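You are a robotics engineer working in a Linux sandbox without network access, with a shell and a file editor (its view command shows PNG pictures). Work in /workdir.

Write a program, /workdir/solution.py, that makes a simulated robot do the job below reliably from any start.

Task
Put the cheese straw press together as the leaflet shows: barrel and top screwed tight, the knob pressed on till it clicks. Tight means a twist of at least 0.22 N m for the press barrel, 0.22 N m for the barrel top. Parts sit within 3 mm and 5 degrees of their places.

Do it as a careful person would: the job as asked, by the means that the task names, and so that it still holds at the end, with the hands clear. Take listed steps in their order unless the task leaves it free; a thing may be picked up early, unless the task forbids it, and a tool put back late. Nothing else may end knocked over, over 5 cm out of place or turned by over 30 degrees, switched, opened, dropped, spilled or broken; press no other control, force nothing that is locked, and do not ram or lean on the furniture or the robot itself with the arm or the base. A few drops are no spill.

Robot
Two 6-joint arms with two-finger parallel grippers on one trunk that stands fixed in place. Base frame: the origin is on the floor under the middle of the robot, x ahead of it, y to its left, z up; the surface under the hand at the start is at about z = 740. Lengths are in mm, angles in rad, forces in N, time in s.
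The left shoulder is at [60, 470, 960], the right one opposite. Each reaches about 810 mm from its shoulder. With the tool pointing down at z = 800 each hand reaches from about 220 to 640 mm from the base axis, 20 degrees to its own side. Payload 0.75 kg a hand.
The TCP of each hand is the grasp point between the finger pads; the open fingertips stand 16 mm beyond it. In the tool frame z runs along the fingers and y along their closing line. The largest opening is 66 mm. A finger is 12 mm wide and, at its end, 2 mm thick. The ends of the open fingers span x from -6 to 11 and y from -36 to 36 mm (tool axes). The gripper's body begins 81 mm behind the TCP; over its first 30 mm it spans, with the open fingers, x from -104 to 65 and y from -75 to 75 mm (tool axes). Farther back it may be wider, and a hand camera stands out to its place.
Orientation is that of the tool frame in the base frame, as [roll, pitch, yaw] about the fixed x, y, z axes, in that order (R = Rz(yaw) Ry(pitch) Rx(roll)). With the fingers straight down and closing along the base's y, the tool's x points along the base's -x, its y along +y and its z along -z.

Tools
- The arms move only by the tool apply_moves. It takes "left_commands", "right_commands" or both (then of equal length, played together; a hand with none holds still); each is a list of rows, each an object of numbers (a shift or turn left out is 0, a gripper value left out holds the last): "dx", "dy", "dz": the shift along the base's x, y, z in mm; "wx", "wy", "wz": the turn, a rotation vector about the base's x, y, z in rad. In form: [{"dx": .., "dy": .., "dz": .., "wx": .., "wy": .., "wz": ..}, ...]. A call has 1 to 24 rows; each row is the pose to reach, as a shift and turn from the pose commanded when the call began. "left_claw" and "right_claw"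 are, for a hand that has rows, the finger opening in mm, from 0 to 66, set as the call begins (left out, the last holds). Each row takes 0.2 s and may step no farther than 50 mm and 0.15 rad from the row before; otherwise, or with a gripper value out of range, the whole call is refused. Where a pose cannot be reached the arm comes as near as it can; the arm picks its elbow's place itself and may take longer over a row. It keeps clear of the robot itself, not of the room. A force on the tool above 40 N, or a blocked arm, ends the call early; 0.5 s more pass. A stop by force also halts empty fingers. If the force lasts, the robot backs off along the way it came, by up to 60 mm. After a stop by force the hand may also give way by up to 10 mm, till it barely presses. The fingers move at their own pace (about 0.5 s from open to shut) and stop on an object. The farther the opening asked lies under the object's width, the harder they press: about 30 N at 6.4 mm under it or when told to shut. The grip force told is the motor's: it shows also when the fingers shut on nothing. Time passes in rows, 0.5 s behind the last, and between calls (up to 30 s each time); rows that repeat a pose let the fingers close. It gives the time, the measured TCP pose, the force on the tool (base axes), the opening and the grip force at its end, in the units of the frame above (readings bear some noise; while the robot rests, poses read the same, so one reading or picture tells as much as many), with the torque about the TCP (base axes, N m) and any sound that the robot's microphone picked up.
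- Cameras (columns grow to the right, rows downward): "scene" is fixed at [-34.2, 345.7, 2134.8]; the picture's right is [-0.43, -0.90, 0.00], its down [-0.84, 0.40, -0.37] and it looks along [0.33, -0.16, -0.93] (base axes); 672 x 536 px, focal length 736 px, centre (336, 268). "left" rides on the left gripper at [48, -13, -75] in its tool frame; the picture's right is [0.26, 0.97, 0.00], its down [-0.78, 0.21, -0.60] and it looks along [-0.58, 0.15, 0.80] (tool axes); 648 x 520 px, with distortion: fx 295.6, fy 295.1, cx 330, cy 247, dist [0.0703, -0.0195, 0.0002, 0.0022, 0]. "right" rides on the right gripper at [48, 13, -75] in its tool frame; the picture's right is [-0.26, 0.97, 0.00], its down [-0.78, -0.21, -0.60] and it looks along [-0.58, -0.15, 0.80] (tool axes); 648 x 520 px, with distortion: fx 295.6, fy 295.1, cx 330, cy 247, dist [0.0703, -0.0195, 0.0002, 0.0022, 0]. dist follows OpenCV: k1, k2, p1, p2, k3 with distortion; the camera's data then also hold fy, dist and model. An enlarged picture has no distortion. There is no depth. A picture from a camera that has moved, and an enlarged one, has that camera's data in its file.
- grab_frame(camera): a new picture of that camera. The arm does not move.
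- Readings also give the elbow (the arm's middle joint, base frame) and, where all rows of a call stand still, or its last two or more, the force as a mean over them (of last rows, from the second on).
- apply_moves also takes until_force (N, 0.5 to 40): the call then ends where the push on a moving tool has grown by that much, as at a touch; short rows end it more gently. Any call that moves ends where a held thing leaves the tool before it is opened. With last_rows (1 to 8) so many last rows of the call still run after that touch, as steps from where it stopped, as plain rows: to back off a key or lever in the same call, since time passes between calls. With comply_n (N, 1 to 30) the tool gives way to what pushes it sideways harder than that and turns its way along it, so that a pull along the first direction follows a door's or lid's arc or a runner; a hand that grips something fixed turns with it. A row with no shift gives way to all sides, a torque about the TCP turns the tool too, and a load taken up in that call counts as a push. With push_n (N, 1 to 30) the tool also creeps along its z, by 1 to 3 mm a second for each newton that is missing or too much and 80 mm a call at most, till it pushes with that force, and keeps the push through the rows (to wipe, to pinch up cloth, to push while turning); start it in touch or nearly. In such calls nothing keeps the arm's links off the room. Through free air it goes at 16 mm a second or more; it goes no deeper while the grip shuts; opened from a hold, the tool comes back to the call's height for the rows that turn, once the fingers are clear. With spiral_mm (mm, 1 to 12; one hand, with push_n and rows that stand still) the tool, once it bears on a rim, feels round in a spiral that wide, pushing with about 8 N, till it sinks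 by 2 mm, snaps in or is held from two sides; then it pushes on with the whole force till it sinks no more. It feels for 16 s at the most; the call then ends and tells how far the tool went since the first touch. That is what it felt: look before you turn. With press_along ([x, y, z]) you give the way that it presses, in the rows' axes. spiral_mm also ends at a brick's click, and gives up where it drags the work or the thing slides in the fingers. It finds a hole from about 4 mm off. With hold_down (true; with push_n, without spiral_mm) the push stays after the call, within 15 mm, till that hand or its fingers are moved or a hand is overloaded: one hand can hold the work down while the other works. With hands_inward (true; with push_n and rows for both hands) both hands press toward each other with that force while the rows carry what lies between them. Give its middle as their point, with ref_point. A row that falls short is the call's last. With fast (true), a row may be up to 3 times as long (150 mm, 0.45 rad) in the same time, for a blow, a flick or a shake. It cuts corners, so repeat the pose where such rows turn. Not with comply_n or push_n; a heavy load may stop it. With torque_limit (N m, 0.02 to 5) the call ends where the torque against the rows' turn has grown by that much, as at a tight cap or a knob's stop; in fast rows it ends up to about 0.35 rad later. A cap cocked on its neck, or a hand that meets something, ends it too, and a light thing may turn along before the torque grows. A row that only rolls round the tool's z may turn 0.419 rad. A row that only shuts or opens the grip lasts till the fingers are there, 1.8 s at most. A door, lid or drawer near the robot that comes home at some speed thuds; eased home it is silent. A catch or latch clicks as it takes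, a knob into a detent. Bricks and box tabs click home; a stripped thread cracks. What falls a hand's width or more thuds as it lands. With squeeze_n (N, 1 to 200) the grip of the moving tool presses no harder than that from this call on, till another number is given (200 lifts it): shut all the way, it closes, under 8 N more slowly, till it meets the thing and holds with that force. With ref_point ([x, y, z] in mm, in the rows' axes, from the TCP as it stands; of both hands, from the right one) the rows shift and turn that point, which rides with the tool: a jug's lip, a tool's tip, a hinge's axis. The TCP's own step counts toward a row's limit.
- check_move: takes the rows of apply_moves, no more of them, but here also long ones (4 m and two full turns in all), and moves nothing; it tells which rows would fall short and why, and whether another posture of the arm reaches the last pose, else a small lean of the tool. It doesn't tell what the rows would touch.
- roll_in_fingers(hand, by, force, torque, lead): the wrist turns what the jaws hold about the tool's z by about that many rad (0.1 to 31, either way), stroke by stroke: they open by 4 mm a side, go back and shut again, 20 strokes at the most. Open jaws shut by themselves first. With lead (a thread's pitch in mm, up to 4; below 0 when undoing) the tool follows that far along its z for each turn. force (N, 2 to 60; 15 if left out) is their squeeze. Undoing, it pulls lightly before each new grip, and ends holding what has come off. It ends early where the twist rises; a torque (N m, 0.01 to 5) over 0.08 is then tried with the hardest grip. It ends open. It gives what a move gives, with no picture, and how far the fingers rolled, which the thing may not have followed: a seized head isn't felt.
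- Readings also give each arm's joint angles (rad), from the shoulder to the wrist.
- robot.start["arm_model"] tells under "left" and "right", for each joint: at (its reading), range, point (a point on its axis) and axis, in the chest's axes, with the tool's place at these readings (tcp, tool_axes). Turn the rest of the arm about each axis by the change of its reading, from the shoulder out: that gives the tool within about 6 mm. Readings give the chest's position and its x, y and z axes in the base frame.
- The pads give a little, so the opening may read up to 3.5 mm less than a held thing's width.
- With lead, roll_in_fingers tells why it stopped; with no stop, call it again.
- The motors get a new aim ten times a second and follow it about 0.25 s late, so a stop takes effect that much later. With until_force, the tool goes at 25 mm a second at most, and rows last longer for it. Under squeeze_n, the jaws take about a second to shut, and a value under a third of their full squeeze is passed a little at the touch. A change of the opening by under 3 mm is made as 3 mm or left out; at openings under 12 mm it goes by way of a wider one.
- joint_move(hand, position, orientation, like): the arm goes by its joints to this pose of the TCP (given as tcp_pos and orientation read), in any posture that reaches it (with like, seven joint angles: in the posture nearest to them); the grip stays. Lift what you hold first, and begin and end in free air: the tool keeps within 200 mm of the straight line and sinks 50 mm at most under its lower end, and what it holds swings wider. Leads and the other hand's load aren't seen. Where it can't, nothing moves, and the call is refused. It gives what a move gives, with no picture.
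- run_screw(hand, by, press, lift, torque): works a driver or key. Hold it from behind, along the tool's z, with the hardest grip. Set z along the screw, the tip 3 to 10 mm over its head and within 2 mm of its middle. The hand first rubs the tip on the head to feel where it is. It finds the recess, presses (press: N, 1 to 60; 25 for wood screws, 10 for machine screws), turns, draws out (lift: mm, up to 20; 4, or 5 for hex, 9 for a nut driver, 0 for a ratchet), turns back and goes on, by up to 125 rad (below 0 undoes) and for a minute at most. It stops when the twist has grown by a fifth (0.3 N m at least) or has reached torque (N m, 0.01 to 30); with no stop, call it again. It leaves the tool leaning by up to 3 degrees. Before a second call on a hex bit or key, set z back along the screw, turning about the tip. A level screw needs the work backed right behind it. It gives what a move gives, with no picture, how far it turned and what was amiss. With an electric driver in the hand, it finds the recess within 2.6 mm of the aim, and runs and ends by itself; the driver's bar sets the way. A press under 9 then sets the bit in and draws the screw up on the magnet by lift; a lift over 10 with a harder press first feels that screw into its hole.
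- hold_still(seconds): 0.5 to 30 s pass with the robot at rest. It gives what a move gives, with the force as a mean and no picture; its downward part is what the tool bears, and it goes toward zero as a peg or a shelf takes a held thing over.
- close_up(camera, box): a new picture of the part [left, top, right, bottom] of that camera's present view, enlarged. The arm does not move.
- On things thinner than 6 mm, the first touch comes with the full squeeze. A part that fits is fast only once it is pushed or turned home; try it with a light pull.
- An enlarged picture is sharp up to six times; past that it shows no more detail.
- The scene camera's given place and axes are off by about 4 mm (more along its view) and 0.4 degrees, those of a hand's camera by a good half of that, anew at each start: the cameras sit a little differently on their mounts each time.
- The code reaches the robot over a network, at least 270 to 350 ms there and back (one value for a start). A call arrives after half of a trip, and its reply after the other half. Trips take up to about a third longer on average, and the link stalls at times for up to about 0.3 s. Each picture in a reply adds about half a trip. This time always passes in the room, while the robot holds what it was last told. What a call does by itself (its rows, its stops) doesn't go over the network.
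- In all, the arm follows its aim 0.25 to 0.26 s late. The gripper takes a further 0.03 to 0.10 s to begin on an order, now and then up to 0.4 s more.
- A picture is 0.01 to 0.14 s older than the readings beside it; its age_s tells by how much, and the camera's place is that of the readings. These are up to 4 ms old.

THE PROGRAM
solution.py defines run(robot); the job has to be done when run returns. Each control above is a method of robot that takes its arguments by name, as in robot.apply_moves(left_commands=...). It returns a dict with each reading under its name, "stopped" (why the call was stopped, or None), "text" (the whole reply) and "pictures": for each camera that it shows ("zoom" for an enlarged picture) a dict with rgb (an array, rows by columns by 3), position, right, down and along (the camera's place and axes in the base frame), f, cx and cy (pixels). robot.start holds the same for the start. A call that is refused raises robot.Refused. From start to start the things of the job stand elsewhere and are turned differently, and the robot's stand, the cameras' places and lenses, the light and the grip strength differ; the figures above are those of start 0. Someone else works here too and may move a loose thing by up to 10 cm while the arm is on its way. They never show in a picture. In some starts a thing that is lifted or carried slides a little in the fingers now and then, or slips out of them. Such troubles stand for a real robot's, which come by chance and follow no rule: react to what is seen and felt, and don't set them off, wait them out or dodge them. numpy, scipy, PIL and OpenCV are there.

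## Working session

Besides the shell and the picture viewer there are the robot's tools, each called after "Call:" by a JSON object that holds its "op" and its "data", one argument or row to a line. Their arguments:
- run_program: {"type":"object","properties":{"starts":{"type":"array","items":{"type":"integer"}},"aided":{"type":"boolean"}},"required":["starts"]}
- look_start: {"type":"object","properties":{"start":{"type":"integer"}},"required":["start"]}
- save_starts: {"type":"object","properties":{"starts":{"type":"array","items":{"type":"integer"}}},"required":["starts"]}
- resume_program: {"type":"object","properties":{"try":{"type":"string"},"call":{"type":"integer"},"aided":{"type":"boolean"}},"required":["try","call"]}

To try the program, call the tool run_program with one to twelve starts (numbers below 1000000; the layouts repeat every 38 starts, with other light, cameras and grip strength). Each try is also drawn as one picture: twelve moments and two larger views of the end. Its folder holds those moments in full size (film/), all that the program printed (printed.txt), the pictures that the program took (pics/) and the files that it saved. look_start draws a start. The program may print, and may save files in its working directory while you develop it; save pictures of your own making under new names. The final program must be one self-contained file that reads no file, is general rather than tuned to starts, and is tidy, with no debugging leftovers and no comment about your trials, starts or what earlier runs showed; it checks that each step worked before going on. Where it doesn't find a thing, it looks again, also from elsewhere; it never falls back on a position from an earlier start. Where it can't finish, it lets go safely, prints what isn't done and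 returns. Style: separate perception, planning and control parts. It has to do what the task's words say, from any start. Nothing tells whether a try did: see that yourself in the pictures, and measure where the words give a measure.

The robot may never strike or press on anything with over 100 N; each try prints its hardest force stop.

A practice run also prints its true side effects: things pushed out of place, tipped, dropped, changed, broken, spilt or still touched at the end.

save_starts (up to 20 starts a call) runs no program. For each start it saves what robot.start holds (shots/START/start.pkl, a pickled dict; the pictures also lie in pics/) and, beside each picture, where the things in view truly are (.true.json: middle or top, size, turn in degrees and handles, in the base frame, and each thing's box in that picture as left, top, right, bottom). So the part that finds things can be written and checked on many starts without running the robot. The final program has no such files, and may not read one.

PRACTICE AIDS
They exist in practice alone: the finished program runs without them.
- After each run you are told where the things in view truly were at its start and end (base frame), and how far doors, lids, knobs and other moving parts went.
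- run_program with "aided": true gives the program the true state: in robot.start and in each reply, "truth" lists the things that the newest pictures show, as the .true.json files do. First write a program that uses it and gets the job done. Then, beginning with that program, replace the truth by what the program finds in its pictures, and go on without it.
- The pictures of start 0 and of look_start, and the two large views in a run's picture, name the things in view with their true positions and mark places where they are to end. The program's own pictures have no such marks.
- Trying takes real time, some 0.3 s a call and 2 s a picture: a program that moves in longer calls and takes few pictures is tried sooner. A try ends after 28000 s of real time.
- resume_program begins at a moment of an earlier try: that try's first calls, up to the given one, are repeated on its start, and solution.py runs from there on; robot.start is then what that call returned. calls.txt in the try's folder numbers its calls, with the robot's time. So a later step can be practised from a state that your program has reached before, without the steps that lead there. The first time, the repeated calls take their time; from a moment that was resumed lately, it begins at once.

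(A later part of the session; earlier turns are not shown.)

```bash
cd /workdir && ls runs | tail -5 && grep " X " runs/043_start57/log.txt; echo; grep " X " runs/043_start76/log.txt; wc -l src/*.py
```

```text
042_start86
042_start87
042_start91
043_start57
043_start76
 142 #71 X run 0.40 push 15 0.08 0.09 0.04 F [ 2.8 -2.7 15.3] q6 2.507 ring  -82 rel  149
 148 #75 X run 0.80 push 15 0.08 0.03 0.06 F [ 0.5 -1.1 11.8] q6 2.106 ring  -82 rel  126
 154 #79 X run 1.20 push 15 0.04 0.09 0.10 F [ 0.6 -0.5 15.7] q6 1.711 ring  -82 rel  104
 160 #83 X run 1.60 push 8 0.01 0.01 0.02 F [-2.1  1.4  7.2] q6 1.304 ring  -83 rel   82
 165 #87 X run 2.00 push 15 0.06 0.04 0.02 F [-0.  -0.4 18.3] q6 0.899 ring  -84 rel   60
 171 #91 X run 2.40 push 22 0.07 0.04 0.02 F [-2.5  3.2 15.6] q6 0.502 ring  -84 rel   37
 177 #95 X run 2.80 push 31 0.05 0.04 0.03 F [ 4.3 -1.3 37.2] q6 0.101 ring  -84 rel   14
 182 #99 X run 3.20 push 31 0.05 0.06 0.03 F [ 1.1  1.4 23.1] q6 -0.291 ring  -84 rel   -8
 188 #103 X run 3.60 push 31 0.06 0.04 0.07 F [ 4.8 -2.  36. ] q6 -0.696 ring  -84 rel  -31
 194 #107 X run 4.00 push 22 0.06 0.03 0.05 F [ 1.3  1.8 18.7] q6 -1.094 ring  -84 rel  -54
 200 #111 X run 4.40 push 15 0.08 0.09 0.05 F [ 2.9  0.6 14.7] q6 -1.489 ring  -84 rel  -77
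 205 #115 X run 4.80 push 8 0.07 0.07 0.05 F [-0.7  2.3  5.2] q6 -1.892 ring  -84 rel -100
 343 #176 X screw 3.21 push 15 0.17 now 0.12 F [ 2.1 -2.7 18.1] q6 -0.304 ring -112 rel  163
 349 #180 X screw 3.36 push 31 0.24 now 0.20 F [ 2.1 -3.9 27.1] q6 -0.445 ring -118 rel  162
 354 #184 X screw 3.46 push 31 0.30 now 0.27 F [ 2.7 -2.6 36.9] q6 -0.542 ring -122 rel  161
 360 #188 X screw 3.52 push 31 0.23 now 0.21 F [-2.6  1.9 22.6] q6 -0.605 ring -125 rel  160
 366 #192 X screw 3.62 push 31 0.37 now 0.29 F [ 2.4 -1.  35.1] q6 -0.701 ring -130 rel  160
 373 #197 X after ring -136 rel  159
 400 #208 X down 0.00 push 15 -0.01 -0.02 0.01 F [-0.3  0.6 10.2] q6 1.306 ring -136 rel  159
 406 #212 X down 0.00 push 31 0.01 0.07 0.02 F [ 6.8 -5.8 24.9] q6 1.308 ring -136 rel  159
 411 #216 X undo -0.03 push 31 -0.17 -0.03 -0.07 F [ 7.8 -6.1 33.9] q6 1.327 ring -136 rel  160
 416 #220 X undo -0.06 push 31 -0.23 -0.17 -0.13 F [ 3.5 -2.7 31.4] q6 1.350 ring -135 rel  160
 421 #224 X undo -0.09 push 31 -0.31 -0.26 -0.20 F [ 6.7 -4.7 36. ] q6 1.379 ring -133 rel  160
 426 #228 X undo -0.12 push 31 -0.21 -0.23 -0.12 F [ 1.6 -0.1 23.9] q6 1.410 ring -132 rel  161
 431 #232 X undo -0.15 push 31 -0.31 -0.26 -0.21 F [ 2.3 -1.5 32.3] q6 1.430 ring -131 rel  161
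 436 #236 X undo -0.18 push 31 -0.23 -0.21 -0.14 F [ 4.8 -3.  33.8] q6 1.473 ring -131 rel  164
 441 #240 X undo -0.21 push 31 -0.18 -0.10 -0.12 F [-0.4  0.3 24.6] q6 1.504 ring -131 rel  165
 446 #244 X undo -0.24 push 31 -0.07 -0.07 -0.07 F [ 0.5 -0.2 29.9] q6 1.531 ring -131 rel  167
 452 #248 X undo -0.27 push 31 -0.08 -0.04 -0.03 F [ 3.3 -2.2 33.7] q6 1.569 ring -131 rel  169
 457 #252 X undo -0.30 push 31 -0.08 -0.10 -0.04 F [ 2.7 -1.8 31.2] q6 1.599 ring -130 rel  170
 462 #256 X undo -0.40 push 31 -0.03 -0.04 -0.12 F [ 3.4 -2.2 33. ] q6 1.695 ring -130 rel  175
 467 #260 X undo -0.50 push 31 -0.09 -0.08 -0.07 F [ 5.1 -3.8 31.5] q6 1.800 ring -130 rel -179
 472 #264 X undo -0.60 push 31 -0.09 -0.10 -0.05 F [ 3.  -1.7 29.7] q6 1.896 ring -130 rel -173
 477 #268 X undo -0.70 push 31 -0.07 -0.03 -0.05 F [ 1.4 -0.4 27.6] q6 2.001 ring -130 rel -167
 482 #272 X undo -0.80 push 31 -0.07 -0.07 -0.07 F [ 4.7 -3.7 32.4] q6 2.098 ring -130 rel -162
 487 #276 X undo -0.90 push 31 -0.09 -0.10 -0.10 F [ 6.4 -4.6 35. ] q6 2.199 ring -130 rel -156

 143 #71 X run 0.40 push 15 0.03 0.05 0.06 F [ 4.  -3.3 11.7] q6 2.510 ring  -91 rel   -3
 149 #75 X run 0.80 push 15 0.03 0.03 0.06 F [ 1.4 -1.2  9.5] q6 2.109 ring  -91 rel  -26
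 155 #79 X run 1.20 push 15 0.03 -0.01 0.04 F [ 0.1 -0.7 13.8] q6 1.708 ring  -91 rel  -49
 161 #83 X run 1.60 push 8 0.04 -0.00 0.03 F [-1.4  0.6 10.1] q6 1.307 ring  -91 rel  -71
 166 #87 X run 2.00 push 15 0.03 0.03 -0.01 F [ 1.5 -1.9 13.6] q6 0.907 ring  -91 rel  -94
 172 #91 X run 2.40 push 22 0.01 0.03 -0.03 F [ 4.5 -3.1 22.2] q6 0.510 ring  -91 rel -117
 178 #95 X run 2.80 push 31 0.04 0.01 0.03 F [ 0.7 -0.1 27.4] q6 0.109 ring  -91 rel -140
 184 #99 X run 3.20 push 31 0.02 0.01 0.03 F [ 3.7 -2.3 30.7] q6 -0.295 ring  -91 rel -163
 189 #103 X run 3.60 push 31 0.04 -0.00 0.05 F [ 5.5 -2.8 32.5] q6 -0.688 ring  -91 rel  175
 195 #107 X run 4.00 push 22 0.02 0.01 -0.02 F [-0.6  0.7 18.6] q6 -1.092 ring  -91 rel  151
 201 #111 X run 4.40 push 15 0.04 0.02 -0.02 F [ 2.5 -1.3 18.9] q6 -1.492 ring  -91 rel  129
 207 #115 X run 4.80 push 8 0.07 0.02 0.01 F [-2.3  2.4  3.8] q6 -1.886 ring  -92 rel  107
 339 #173 X screw 3.14 push 15 0.20 now 0.19 F [ 1.4 -2.2 18.4] q6 -0.226 ring -127 rel   12
 345 #177 X screw 3.27 push 31 0.28 now 0.27 F [ 2.4 -2.4 31. ] q6 -0.347 ring -132 rel   10
 350 #181 X screw 3.34 push 31 0.30 now 0.27 F [ 2.6 -2.3 31.3] q6 -0.424 ring -136 rel    9
 356 #185 X screw 3.40 push 31 0.32 now 0.27 F [ 2.6 -1.9 32.1] q6 -0.478 ring -138 rel    8
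 362 #189 X screw 3.45 push 31 0.22 now 0.16 F [-1.5  0.6 28.5] q6 -0.543 ring -141 rel    8
 383 #200 X screw 0.26 push 15 0.16 now 0.17 F [ 1.9 -0.1 11.3] q6 2.647 ring -161 rel    8
 389 #204 X screw 0.42 push 31 0.22 now 0.17 F [ 2.6 -1.2 25.6] q6 2.498 ring -167 rel    8
 395 #208 X screw 0.53 push 31 0.27 now 0.20 F [ 4.6 -3.4 31.9] q6 2.382 ring -173 rel    8
 401 #212 X screw 0.61 push 31 0.36 now 0.29 F [ 2.2 -1.9 32. ] q6 2.307 ring -177 rel    7
 407 #217 X after ring  177 rel    7
 429 #227 X down 0.00 push 15 -0.03 -0.03 -0.05 F [ 2.7 -1.9 10.1] q6 1.300 ring  177 rel    7
 435 #231 X down 0.00 push 31 -0.02 -0.05 0.01 F [ 5.8 -3.9 24.6] q6 1.300 ring -180 rel    7
 440 #235 X undo -0.03 push 31 -0.29 -0.21 -0.16 F [ 7.5 -3.7 37.4] q6 1.318 ring -179 rel    7
 446 #239 X undo -0.06 push 31 -0.22 -0.14 -0.15 F [ 2.7 -0.3 27.3] q6 1.346 ring -177 rel    7
 451 #243 X undo -0.09 push 31 -0.31 -0.26 -0.26 F [ 3.3 -0.3 31.2] q6 1.371 ring -176 rel    7
 456 #247 X undo -0.12 push 31 -0.40 -0.32 -0.28 F [ 3.2 -0.8 32.1] q6 1.400 ring -175 rel    8
 461 #251 X undo -0.15 push 31 -0.41 -0.32 -0.27 F [ 4.7 -1.6 33.2] q6 1.429 ring -174 rel    9
 466 #255 X undo -0.18 push 31 -0.37 -0.36 -0.28 F [ 4.4 -1.9 30.9] q6 1.454 ring -173 rel    9
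 471 #259 X undo -0.21 push 31 -0.36 -0.27 -0.21 F [ 3.6 -0.3 30.4] q6 1.490 ring -171 rel    9
 476 #263 X undo -0.24 push 31 -0.21 -0.16 -0.08 F [-3.4  3.4 24.2] q6 1.536 ring -169 rel   10
 508 #278 X run 0.40 push 15 0.17 0.10 0.08 F [0.7 0.1 7.7] q6 2.523 ring  171 rel   10
 514 #282 X run 0.80 push 15 0.22 0.17 0.14 F [ 2.5 -2.2 16.6] q6 2.123 ring  149 rel   10
 519 #286 X run 1.20 push 15 0.26 0.16 0.08 F [-2.5  0.4 13.6] q6 1.712 ring  126 rel    9
 525 #290 X run 1.60 push 8 0.15 0.16 0.06 F [-1.6 -0.2 10.1] q6 1.318 ring  104 rel    9
 531 #294 X run 2.00 push 15 0.17 0.15 0.17 F [-1.   0.2 13.8] q6 0.916 ring   81 rel    9
 536 #298 X run 2.40 push 22 0.27 0.26 0.22 F [ 0.8 -0.7 21.2] q6 0.519 ring   59 rel    9
 542 #302 X run 2.80 push 31 0.36 0.28 0.28 F [ 2.1 -1.6 30.5] q6 0.129 ring   37 rel    8
 548 #306 X run 3.20 push 31 0.32 0.25 0.22 F [-2.9  2.6 28.6] q6 -0.277 ring   15 rel    7
 554 #310 X run 3.60 push 31 0.30 0.28 0.24 F [-2.4  3.5 31.1] q6 -0.674 ring   -7 rel    7
 559 #314 X run 4.00 push 22 0.24 0.18 0.16 F [-1.1  5.8 21.1] q6 -1.071 ring  -27 rel    7
 565 #318 X run 4.40 push 15 0.19 0.21 0.15 F [ 3.6  2.5 17. ] q6 -1.471 ring  -48 rel    6
 571 #322 X run 4.80 push 8 0.10 0.02 0.04 F [-0.9  3.5  6. ] q6 -1.881 ring  -72 rel    7
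 602 #337 X screw 0.26 push 15 0.15 now 0.11 F [ 4.5 -4.  15.5] q6 2.652 ring  -77 rel    6
 602 #338 X screw 0.26 push 15 0.15 now 0.11 F [ 4.5 -4.  15.5] q6 2.652 ring  -77 rel    6
 608 #342 X screw 0.42 push 31 0.32 now 0.29 F [ 3.1 -2.4 28.1] q6 2.506 ring  -85 rel    6
 608 #343 X screw 0.42 push 31 0.32 now 0.29 F [ 3.1 -2.4 28.1] q6 2.506 ring  -85 rel    6
 615 #347 X screw 0.47 push 31 0.32 now 0.30 F [ 2.9 -3.2 30.2] q6 2.452 ring  -88 rel    6
 615 #348 X screw 0.47 push 31 0.32 now 0.30 F [ 2.9 -3.2 30.2] q6 2.452 ring  -88 rel    6
 621 #352 X screw 0.52 push 31 0.32 now 0.28 F [ 3.4 -3.1 33.1] q6 2.404 ring  -90 rel    5
 621 #353 X screw 0.52 push 31 0.32 now 0.28 F [ 3.4 -3.1 33.1] q6 2.404 ring  -90 rel    5
 628 #358 X after ring  -97 rel    6
 650 #368 X down 0.00 push 15 -0.05 -0.01 -0.08 F [ 6.  -3.8 13.3] q6 1.298 ring  -97 rel    6
 656 #372 X down 0.00 push 31 -0.07 -0.07 -0.06 F [ 7.8 -4.7 26.5] q6 1.298 ring  -96 rel    6
 661 #376 X undo -0.03 push 31 -0.31 -0.30 -0.22 F [ 4.  -1.8 29.2] q6 1.309 ring  -96 rel    6
 667 #380 X undo -0.06 push 31 -0.39 -0.31 -0.25 F [ 4.7 -2.7 31.3] q6 1.345 ring  -94 rel    6
 672 #384 X undo -0.09 push 31 -0.34 -0.28 -0.23 F [ 1.6 -0.6 28.9] q6 1.372 ring  -93 rel    7
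 677 #388 X undo -0.12 push 31 -0.43 -0.35 -0.31 F [ 3.8 -2.1 34.2] q6 1.395 ring  -92 rel    7
 682 #392 X undo -0.15 push 31 -0.33 -0.29 -0.26 F [ 2.3 -2.1 31.1] q6 1.432 ring  -90 rel    7
 687 #396 X undo -0.18 push 31 -0.39 -0.28 -0.30 F [-1.6 -0.1 25.9] q6 1.463 ring  -89 rel    8
 692 #400 X undo -0.21 push 31 -0.47 -0.40 -0.31 F [ 2.5 -2.5 33.4] q6 1.489 ring  -88 rel    8
 698 #404 X undo -0.24 push 31 -0.46 -0.41 -0.35 F [ 1.  -2.6 31.1] q6 1.517 ring  -87 rel    9
 703 #408 X undo -0.27 push 31 -0.46 -0.39 -0.34 F [ 1.2 -2.3 30.9] q6 1.545 ring  -86 rel    9
 708 #412 X undo -0.30 push 31 -0.44 -0.40 -0.40 F [ 1.7 -2.3 31.5] q6 1.576 ring  -84 rel    9
 713 #416 X undo -0.40 push 31 -0.19 -0.16 -0.17 F [ 2.2 -3.1 32. ] q6 1.686 ring  -84 rel   16
 718 #420 X undo -0.50 push 31 -0.19 -0.17 -0.16 F [-1.6 -0.7 28.2] q6 1.789 ring  -84 rel   21
 723 #424 X undo -0.60 push 31 -0.17 -0.17 -0.17 F [-1.2 -1.1 29.9] q6 1.887 ring  -84 rel   27
 728 #428 X undo -0.70 push 31 -0.16 -0.11 -0.15 F [-0.9 -1.5 32.9] q6 1.983 ring  -84 rel   33
 734 #432 X undo -0.80 push 31 -0.14 -0.15 -0.12 F [-0.3 -1.9 31.8] q6 2.086 ring  -84 rel   38
 739 #436 X undo -0.90 push 31 -0.12 -0.17 -0.15 F [ 0.  -2.3 30.7] q6 2.188 ring  -84 rel   44
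   130 src/00_geometry.py
    96 src/10_kinematics.py
   327 src/20_shapes.py
   142 src/30_views.py
   183 src/35_calibration.py
   119 src/40_outline.py
   383 src/45_finding.py
   175 src/50_routes.py
   218 src/55_grasps.py
   264 src/60_control.py
   434 src/65_cell.py
   426 src/70_job.py
  2897 total
```

```bash
cd /workdir && cat src/70_job.py
```

```text
# ======================================================================================
# The job
# ======================================================================================

PITCH = 3.0
SNUG, JUST_TIGHT, TIGHT = 0.13, 0.28, 0.32
STROKE, LONG_STEP = 5.8, 0.72
DIE_FLOOR = 2.5
MARKERS = ("ring", "barrel", "top")


class Seat:
    """Heights of a part's foot over the ring's: where it enters, where it comes to rest, and where it ends.

    A part that the fingers cannot take all the way in is let go at a greater height.
    """

    def __init__(self, mouth, rest, home, let_go=None):
        self.mouth, self.rest, self.home, self.let_go = mouth, rest, home, let_go or rest


class Thread:
    """How to screw a part on: the push (N) while it runs and once it is snug, and the twist that a rad then adds."""

    def __init__(self, push, snug_push, stiffness):
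        self.push, self.snug_push, self.stiffness = push, snug_push, stiffness


THREADS = {"barrel": Thread(15.0, 31.0, 1.5), "top": Thread(5.0, 5.0, 2.4)}
SEATS = {
    "ring": Seat(0.0, 0.0, 0.0),
    "die": Seat(36.0, 13.0, 13.0, let_go=31.0),
    "barrel": Seat(36.0, 34.0, 25.0),
    "plunger": Seat(135.0, 15.5, 15.5),
    "yoke": Seat(135.0, 113.5, 113.5),
    "top": Seat(167.5, 132.5, 123.5),
    "collar": Seat(179.0, 140.5, 140.5),
    "knob": Seat(179.0, 169.0, 168.0),
}


class Press:
    """The press, built up on its ring in the leaflet's order."""

    def __init__(self, cell):
        self.cell, self.rig, self.parts = cell, cell.rig, cell.world.parts
        self.arm = cell.left
        self.fitted = cell.world.fitted
        self.site = None

    @property
    def loose(self):
        return [part for part in self.parts.values() if part not in self.fitted]

    @property
    def height(self):
        return max(SEATS[part.name].home + part.shape.height for part in self.fitted)

    def set_site(self, site):
        self.site = np.array(site)
        for part in self.fitted:
            part.stand_at(self.site + SEATS[part.name].home * UP)

    # ---- where the press stands ----

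    def stacks(self, newest):
        """The ways the press may look while it is not known whether its newest part is on, and how far."""
        if newest is None:
            return [self.fitted]
        seat = SEATS[newest.name]
        axes = np.eye(3) if newest.frame is None else turn_onto(newest.frame[:3, 2], UP) @ newest.frame[:3, :3]
        return [self.fitted] + [self.fitted + [Part(newest.shape, pose(self.site + height * UP, axes))]
                                for height in {seat.rest, seat.home}]

    def sight(self, reach, newest=None):
        """Correct the site by a picture from where the left hand is; gives the picture, or None if the press is not in it."""
        stacks, fits = self.stacks(newest), []
        markers = [[part for part in stack if part.name in MARKERS][-1] for stack in stacks]
        view = self.rig.look("left", np.vstack([part.rims for part in (markers[0], stacks[-1][-1])]), reach + 8.0)
        for stack, marker in zip(stacks, markers):
            screens = [part for part in (*stack, self.arm.held) if part is not marker and part is not None]
            fits.append(fit_upright(marker, view, screens, reach))
        fit = max(fits, key=merit)
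        if merit(fit) < 0.4:
            return None
        self.set_site(np.append(fit.part.at(fit.part.shape.height)[:2], self.site[2]))
        return view

    def look_over(self, newest=None):
        """Look at the press from above with the empty hand, from farther off if it has been moved."""
        height = max(part.rims[:, 2].max() for part in self.stacks(newest)[-1] if part.name != "plunger") - self.site[2]
        for distance, reach in ((170.0, 9.0), (330.0, 125.0), (260.0, 40.0), (400.0, 125.0)):
            if not self.cell.go_and_see(self.arm, self.site + height * UP, (distance, distance + 60.0)):
                continue
            view = self.sight(reach, newest)
            if view is not None and reach > 20.0:
                self.cell.go_and_see(self.arm, self.site + height * UP, (170.0, 230.0))
                view = self.sight(12.0, newest)
            if view is not None:
                return view
        raise Trouble("the press is not to be seen where it stood")

    def plan_holder(self, site, but=()):
        right = self.cell.right
        return best_aim(right, holder_aims(right.kin, site), self.cell.space(right, 66.0, but), margin=3.0)

    def is_in_reach(self, site):
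        """Whether both hands can do their work at a site, once it is clear."""
        return (DOWN_REACH[0] - 6.0 < level_reach(self.arm.kin, site) < DOWN_REACH[1] + 6.0
                and abs(self.cell.world.board_gap(site)) > 33.0 and level_reach(self.cell.right.kin, site) < 790.0
                and self.plan_holder(site, list(self.parts.values())) is not None)

    def blockers(self, site, spare=0.0):
        column = site + np.outer(np.arange(5.0, 180.0, 10.0), UP)
        return [part for part in self.loose if part.name != "ring"
                and part.distance(column).min() < spare + (85.0 if part.rims[:, 2].max() > TABLE_Z + 90.0 else 42.0)]

    def suits(self, site):
        return not self.blockers(site) and self.is_in_reach(site)

    def sites(self, others):
        """The best spots for the ring, with what speaks against each, counting the parts that are in the way."""
        cell = self.cell

        def drawback(spot):
            left, right = (level_reach(arm.kin, spot) for arm in cell.arms)
            return 2.0 * len(self.blockers(spot, 16.0)) + 0.015 * (
                max(0.0, abs(left - 430.0) - 60.0) + max(0.0, abs(right - 720.0) - 40.0)
                + max(0.0, cell.world.table_low[0] + 180.0 - spot[0]))

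        spots = cheapest_first((cost + drawback(spot), spot) for cost, spot in free_spots(
            cell.world, self.parts["ring"], self.arm.kin, others))
        spots = (entry for entry in spots if all(self.is_in_reach(entry[1] + off * heading(0.8)) for off in (12.0, 0.0)))
        return list(itertools.islice(spots, 16))

    def free_sites(self):
        return [entry for entry in self.sites(self.cell.neighbours(self.parts["ring"])) if not self.blockers(entry[1], 10.0)]

    def found(self):
        """Have the ring stand where the press can be built on it, clearing a site first if few are free."""
        cell, ring = self.cell, self.parts["ring"]
        for _ in range(10):
            if ring.tilt < 0.1 and self.suits(ring.frame[:3, 3]):
                cell.go_and_see(self.arm, ring.at(ring.shape.height), (160.0, 220.0, 300.0))
                if cell.inspect(self.arm, ring) and ring.tilt < 0.1 and self.suits(ring.frame[:3, 3]):
                    self.fitted.append(ring)
                    return self.set_site(ring.frame[:3, 3])
            elif len(self.free_sites()) < 3 and any(cell.take_away(part, site) for _, site in self.sites([])[::3]
                                                    for part in self.blockers(site, 16.0)):
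                continue
            elif cell.is_covered(ring, self.loose) or not cell.restand(ring, self.free_sites):
                cell.shift_aside(ring, self.loose)
        raise Trouble("the ring cannot be stood where both hands reach it")

    # ---- putting a part on ----

    def present(self, part):
        """Hold the part beside the press, and see how it lies in the fingers and where the press stands."""
        cell, arm, seat = self.cell, self.arm, SEATS[part.name]
        rise = self.height + 12.0 - seat.let_go
        laden, asides = cell.space(arm), {}

        def can_look(aim):
            for lift, side in itertools.product((8.0, 70.0, 130.0), (65.0, -80.0)):
                for joints in postures(arm.kin, shifted(aim.tool, (rise + lift) * UP + side * aim.tool[:3, 1]), arm.joints)[:1]:
                    if laden.clearance([joints])[0] > 16.0:
                        asides[aim.tool.tobytes()] = joints
                        return True
            return False

        aims = list(placing_aims(arm.kin, arm.hold, self.site + seat.let_go * UP, rise * UP))
        for aim in aims if part.shape.wings is not None else ():
            aim.cost += 3.0 * abs((aim.tool @ arm.hold)[:3, 0] @ heading(bearing(cell.right.kin, self.site)))
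        plan = best_aim(arm, aims, cell.space(arm, arm.wide, self.fitted, laden=False), margin=3.0, usable=can_look)
        if plan is None:
            raise Trouble("there is no room to put the %s on" % part.name)
        cell.travel(arm, asides[plan.tool.tobytes()])
        cell.measure_hold(arm)
        if transform(inverse(arm.hold), PAD)[2] < GRIPS[part.name].fitting - 6.0 or arm.hold[2, 2] > -0.96:
            raise Trouble("the %s has shifted too far in the fingers" % part.name)
        if self.sight(9.0) is None and self.sight(30.0) is None:
            raise Trouble("the press is not where it stood")

    def sink(self, tool, seat, feel):
        """Lower the held part from its seat's mouth, given the tool's pose for height 0; False if it jams."""
        arm = self.arm
        for height in np.arange(seat.mouth - 8.0, seat.let_go + 4.0, -30.0):
            goal = shifted(tool, height * UP)
            if arm.advance(goal, -UP) > 4.5 and not (feel and arm.feel_in(goal)):
                return False
        goal, beyond = shifted(tool, seat.let_go * UP), 2.0 * (seat.let_go == seat.rest)
        short = arm.advance(goal, -UP, beyond)
        if short > 1.8 and beyond:
            short = arm.advance(goal, -UP, beyond + min(short + 1.0, 5.0))
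        return short < np.clip((seat.mouth - seat.let_go) / 2.0, 3.0, 5.5) or (feel and arm.feel_in(goal))

    def put_on(self, part):
        arm, seat = self.arm, SEATS[part.name]
        for attempt in range(3):
            self.present(part)
            tool = upright_tool(arm.tool, arm.hold, self.site)
            clear = shifted(tool, (self.height + 12.0) * UP)
            self.cell.go(arm, arm.joints_for(clear, arm.joints))
            arm.line_up(shifted(tool, (seat.mouth + 5.0) * UP), -UP)
            self.rig.sounds.clear()
            self.cell.check_hold(arm)
            if self.sink(tool, seat, attempt > 0):
                return self.cell.release(arm)
            print("The %s does not go in; trying again." % part.name)
            arm.glide(clear)
        raise Trouble("the %s does not go in" % part.name)

    def poke(self, point, drop):
        """Come down on a point with the tips of the shut fingers; gives the tool's pose for that point."""
        arm = self.arm
        axes = tool_axes(bearing(arm.kin, self.site))
        tool = pose(point - axes @ [PAD[0], 0.0, FINGERTIP], axes)
        if arm.opening > 3.0:
            self.cell.travel(arm, arm.joints_for(shifted(tool, (drop + 24.0) * UP), arm.resting), 0.0)
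        arm.line_up(shifted(tool, drop * UP), -UP)
        for height in np.arange(drop - 6.0, -1.0, -6.0):
            if arm.advance(shifted(tool, height * UP), -UP, 2.0) > 3.0:
                break
        return tool

    def seat_die(self, die):
        """Push the die flat if it lies cocked in the ring; tells whether it is in the ring."""
        floor = self.site + (SEATS["die"].home + DIE_FLOOR) * UP
        for attempt in range(4):
            view = self.look_over(die)
            if brass_share(self.parts["ring"], view) < 0.5:
                return False
            die.frame = pose(floor - DIE_FLOOR * UP)
            height, worth = star_height(pose(floor), view, np.arange(-7.0, 30.0))
            if worth > 0.65 and height < 3.0:
                return True
            print("The die is cocked in the ring; pushing it flat.")
            for turn in attempt + np.arange(3) * 2.0 * math.pi / 3.0:
                self.arm.glide(shifted(self.poke(floor + 10.0 * heading(turn), 36.0), 48.0 * UP))
        raise Trouble("the die stays cocked in the ring")

    def height_of(self, part):
        """How high the part's foot is on the press, or None if it does not sit on it straight."""
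        seat = SEATS[part.name]
        if part.name == "die":
            return seat.home if self.seat_die(part) else None
        view = self.look_over(part)
        fit = fit_on_axis(part.shape, self.site, {seat.rest, seat.home}, view, self.fitted)
        if merit(fit) < 0.33 or norm((fit.part.middle - self.site)[:2]) > 4.0 or fit.part.tilt > 0.1:
            return None
        part.frame = fit.part.frame
        return part.frame[2, 3] - self.site[2]

    # ---- making parts fast ----

    def take_rim(self, part, centred):
        """Grip a part that stands on the press, the wrist wound back for a full stroke.

        Either the wrist's axis lies on the part's, or the middle of the pads does, which holds better.
        """
        arm, grip = self.arm, GRIPS[part.name]
        for attempt in range(3):
            joints = arm.joints_for(pose(part.at(grip.fitting + PAD[2] + 1.5 * attempt), tool_axes(0.0)), arm.resting)
            joints[5] = -arm.kin.sense * STROKE / 2.0
            tool = arm.kin.forward(joints) @ pose([-PAD[0] * centred, 0.0, 0.0])
            if norm((tool - arm.tool)[:3, 3]) > 20.0:
                self.cell.travel(arm, arm.joints_for(shifted(tool, 40.0 * UP), joints), 66.0)
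            else:
                arm.follow(joint_path(arm.joints, arm.joints_for(shifted(tool, 12.0 * UP), joints)))
            arm.line_up(tool, -UP, 1.2)
            if arm.grip(grip.width):
                return
            arm.let_go()
        raise Trouble("the %s cannot be gripped to turn it" % part.name)

    def twist(self, tool, first, last, push):
        """Turn the gripped part on from one angle to another, pushing it down; gives the twist that it then takes."""
        arm = self.arm
        rows = 6 if push > 20.0 or last - first > 0.4 else 3
        arm.bear_down([tool @ pose(axes=rot_z(turn)) for turn in np.linspace(first, last, rows + 1)[1:]], push)
        readings = [-arm.torque @ arm.tool[:3, 2]]
        while np.mean(readings) > SNUG and len(readings) < 3:
            self.rig.call("hold_still", seconds=0.5)
            readings.append(-arm.torque @ arm.tool[:3, 2])
        return float(np.mean(readings))

    def stroke(self, thread, free_turn):
        """Turn the gripped part as far as the wrist goes, or till it is tight; gives the turn and the greatest twist.

        Past the turn that is surely free, the steps are short.  Where the hand bears down harder once the
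        part is snug, the table holds the press against the twist.
        """
        arm = self.arm
        tool, width, turned, twists = arm.tool, arm.opening, 0.0, [0.0]
        while twists[-1] < TIGHT and min(twists[-5:]) < SNUG and arm.opening > width - 2.5:
            snug = twists[-1] > SNUG
            step = LONG_STEP if turned + LONG_STEP < free_turn and not snug else (TIGHT + 0.07 - twists[-1]) / thread.stiffness
            if turned + step > STROKE:
                break
            twists.append(self.twist(tool, turned, turned + step, thread.snug_push if snug else thread.push))
            turned += step
        if thread.snug_push > thread.push:
            arm.bear_down([tool @ pose(axes=rot_z(turned + 0.03 * row)) for row in range(4)], 0.0)
        arm.let_go()
        return turned, max(twists)

    def screw(self, part):
        """Screw a part down stroke by stroke until it is tight, never twisting it back."""
        arm, seat, twists = self.arm, SEATS[part.name], [0.0]
        arm.wide = 66.0
        while len(twists) < 9 and max(twists) < TIGHT and min(twists[-3:]) < JUST_TIGHT:
            self.take_rim(part, twists[-1] > SNUG + 0.06)
            gap = part.frame[2, 3] - self.site[2] - seat.home
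            turned, twist = self.stroke(THREADS[part.name], 2 * math.pi * (gap - 1.2) / PITCH)
            twists.append(twist)
            sunk = min(PITCH * turned / (2 * math.pi), gap)
            guess = Part(part.shape, shifted(part.frame, -sunk * UP))
            fit = fit_upright(guess, self.rig.look("left", guess.rims, 12.0), self.fitted, 9.0, rise=1.0)
            part.frame = fit.part.frame if merit(fit) > 0.33 else guess.frame
            self.set_site(np.append(part.at(part.shape.height)[:2], self.site[2]))
        self.cell.back_off(arm, UP)
        if max(twists) < JUST_TIGHT:
            raise Trouble("the %s does not get tight" % part.name)
        print("The %s is tight at %.2f N m." % (part.name, max(twists)))

    def steady(self):
        """Hold the barrel from the side with the right hand."""
        cell, right = self.cell, self.cell.right
        for _ in range(3):
            plan = self.plan_holder(self.site)
            if plan is not None:
                break
            cell.shift_aside(self.parts["ring"], [part for part in self.loose if part.name != "top"])
        else:
            raise Trouble("the right hand cannot get at the barrel")
        right.wide, barrel = 66.0, self.parts["barrel"]
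        cell.travel(right, plan.before, 66.0)
        plan.notes.update(hold=inverse(plan.tool) @ barrel.frame, width=GRIPS["barrel"].width)
        cell.close_in(barrel, plan, watch=False)

    @property
    def clicked(self):
        return any("snap" in sound or "click" in sound for sound in self.rig.sounds)

    def push_home(self, knob):
        """Press on the knob with shut fingers, harder each time, until it clicks."""
        arm = self.arm
        tool = self.poke(knob.at(knob.shape.height), 6.0)
        for force in (18.0, 25.0, 30.0, 34.0):
            if not self.clicked:
                arm.bear_down([tool] * 5, force)
        arm.bear_down([tool] * 3, 0.0)
        self.cell.back_off(arm, UP)
        if not self.clicked:
            raise Trouble("the knob does not click")

    def fasten(self, part):
        cell = self.cell
        if part.name == "barrel":
            self.screw(part)
        elif part.name == "top":
            self.steady()
            try:
                self.screw(part)
            finally:
                cell.right.held = None
            cell.release(cell.right)
        elif part.name == "knob" and not self.clicked:
            self.push_home(part)

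    # ---- the steps ----

    def add(self, part, again):
        """Put a part on the press and make it fast; after a mishap, first see whether it is on already."""
        cell, seat = self.cell, SEATS[part.name]
        height = self.height_of(part) if again else None
        if height is None or height > seat.rest + 4.0:
            cell.search()
            if len(self.fitted) == 1 and not self.suits(self.site):
                self.fitted.clear()
                self.found()
            cell.fetch(part, self.loose)
            self.put_on(part)
            height = self.height_of(part)
        if height is None or height > seat.rest + 4.0:
            raise Trouble("the %s does not sit right" % part.name)
        if part.name in ("barrel", "top", "knob"):
            self.fasten(part)
            height = self.height_of(part)
            if height is None or abs(height - seat.home) > 3.5:
                raise Trouble("the %s has not gone home" % part.name)
        self.fitted.append(part)
        self.set_site(self.site)

    def step(self, part):
        for attempt in range(7):
            try:
                if attempt:
                    self.cell.recover()
                if part.name == "ring":
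                    self.cell.search()
                    self.found()
                else:
                    self.add(part, attempt > 0)
                return print("The %s is in place." % part.name)
            except Trouble as trouble:
                print("Trouble with the %s: %s." % (part.name, trouble))
        raise Trouble("the %s could not be put on" % part.name)


def run(robot):
    cell = Cell(robot)
    press = Press(cell)
    try:
        cell.calibrate()
        cell.survey()
        for name in SEATS:
            press.step(cell.world.parts[name])
        print("The press is put together.")
    except (Trouble, robot.Refused) as trouble:
        print("Stopping: %s.  Not done: %s." % (trouble, ", ".join(part.name for part in press.loose)))
        with contextlib.suppress(Trouble, robot.Refused):
            cell.recover()
    for arm in cell.arms:
        with contextlib.suppress(Trouble, robot.Refused):
            cell.rest(arm)
```

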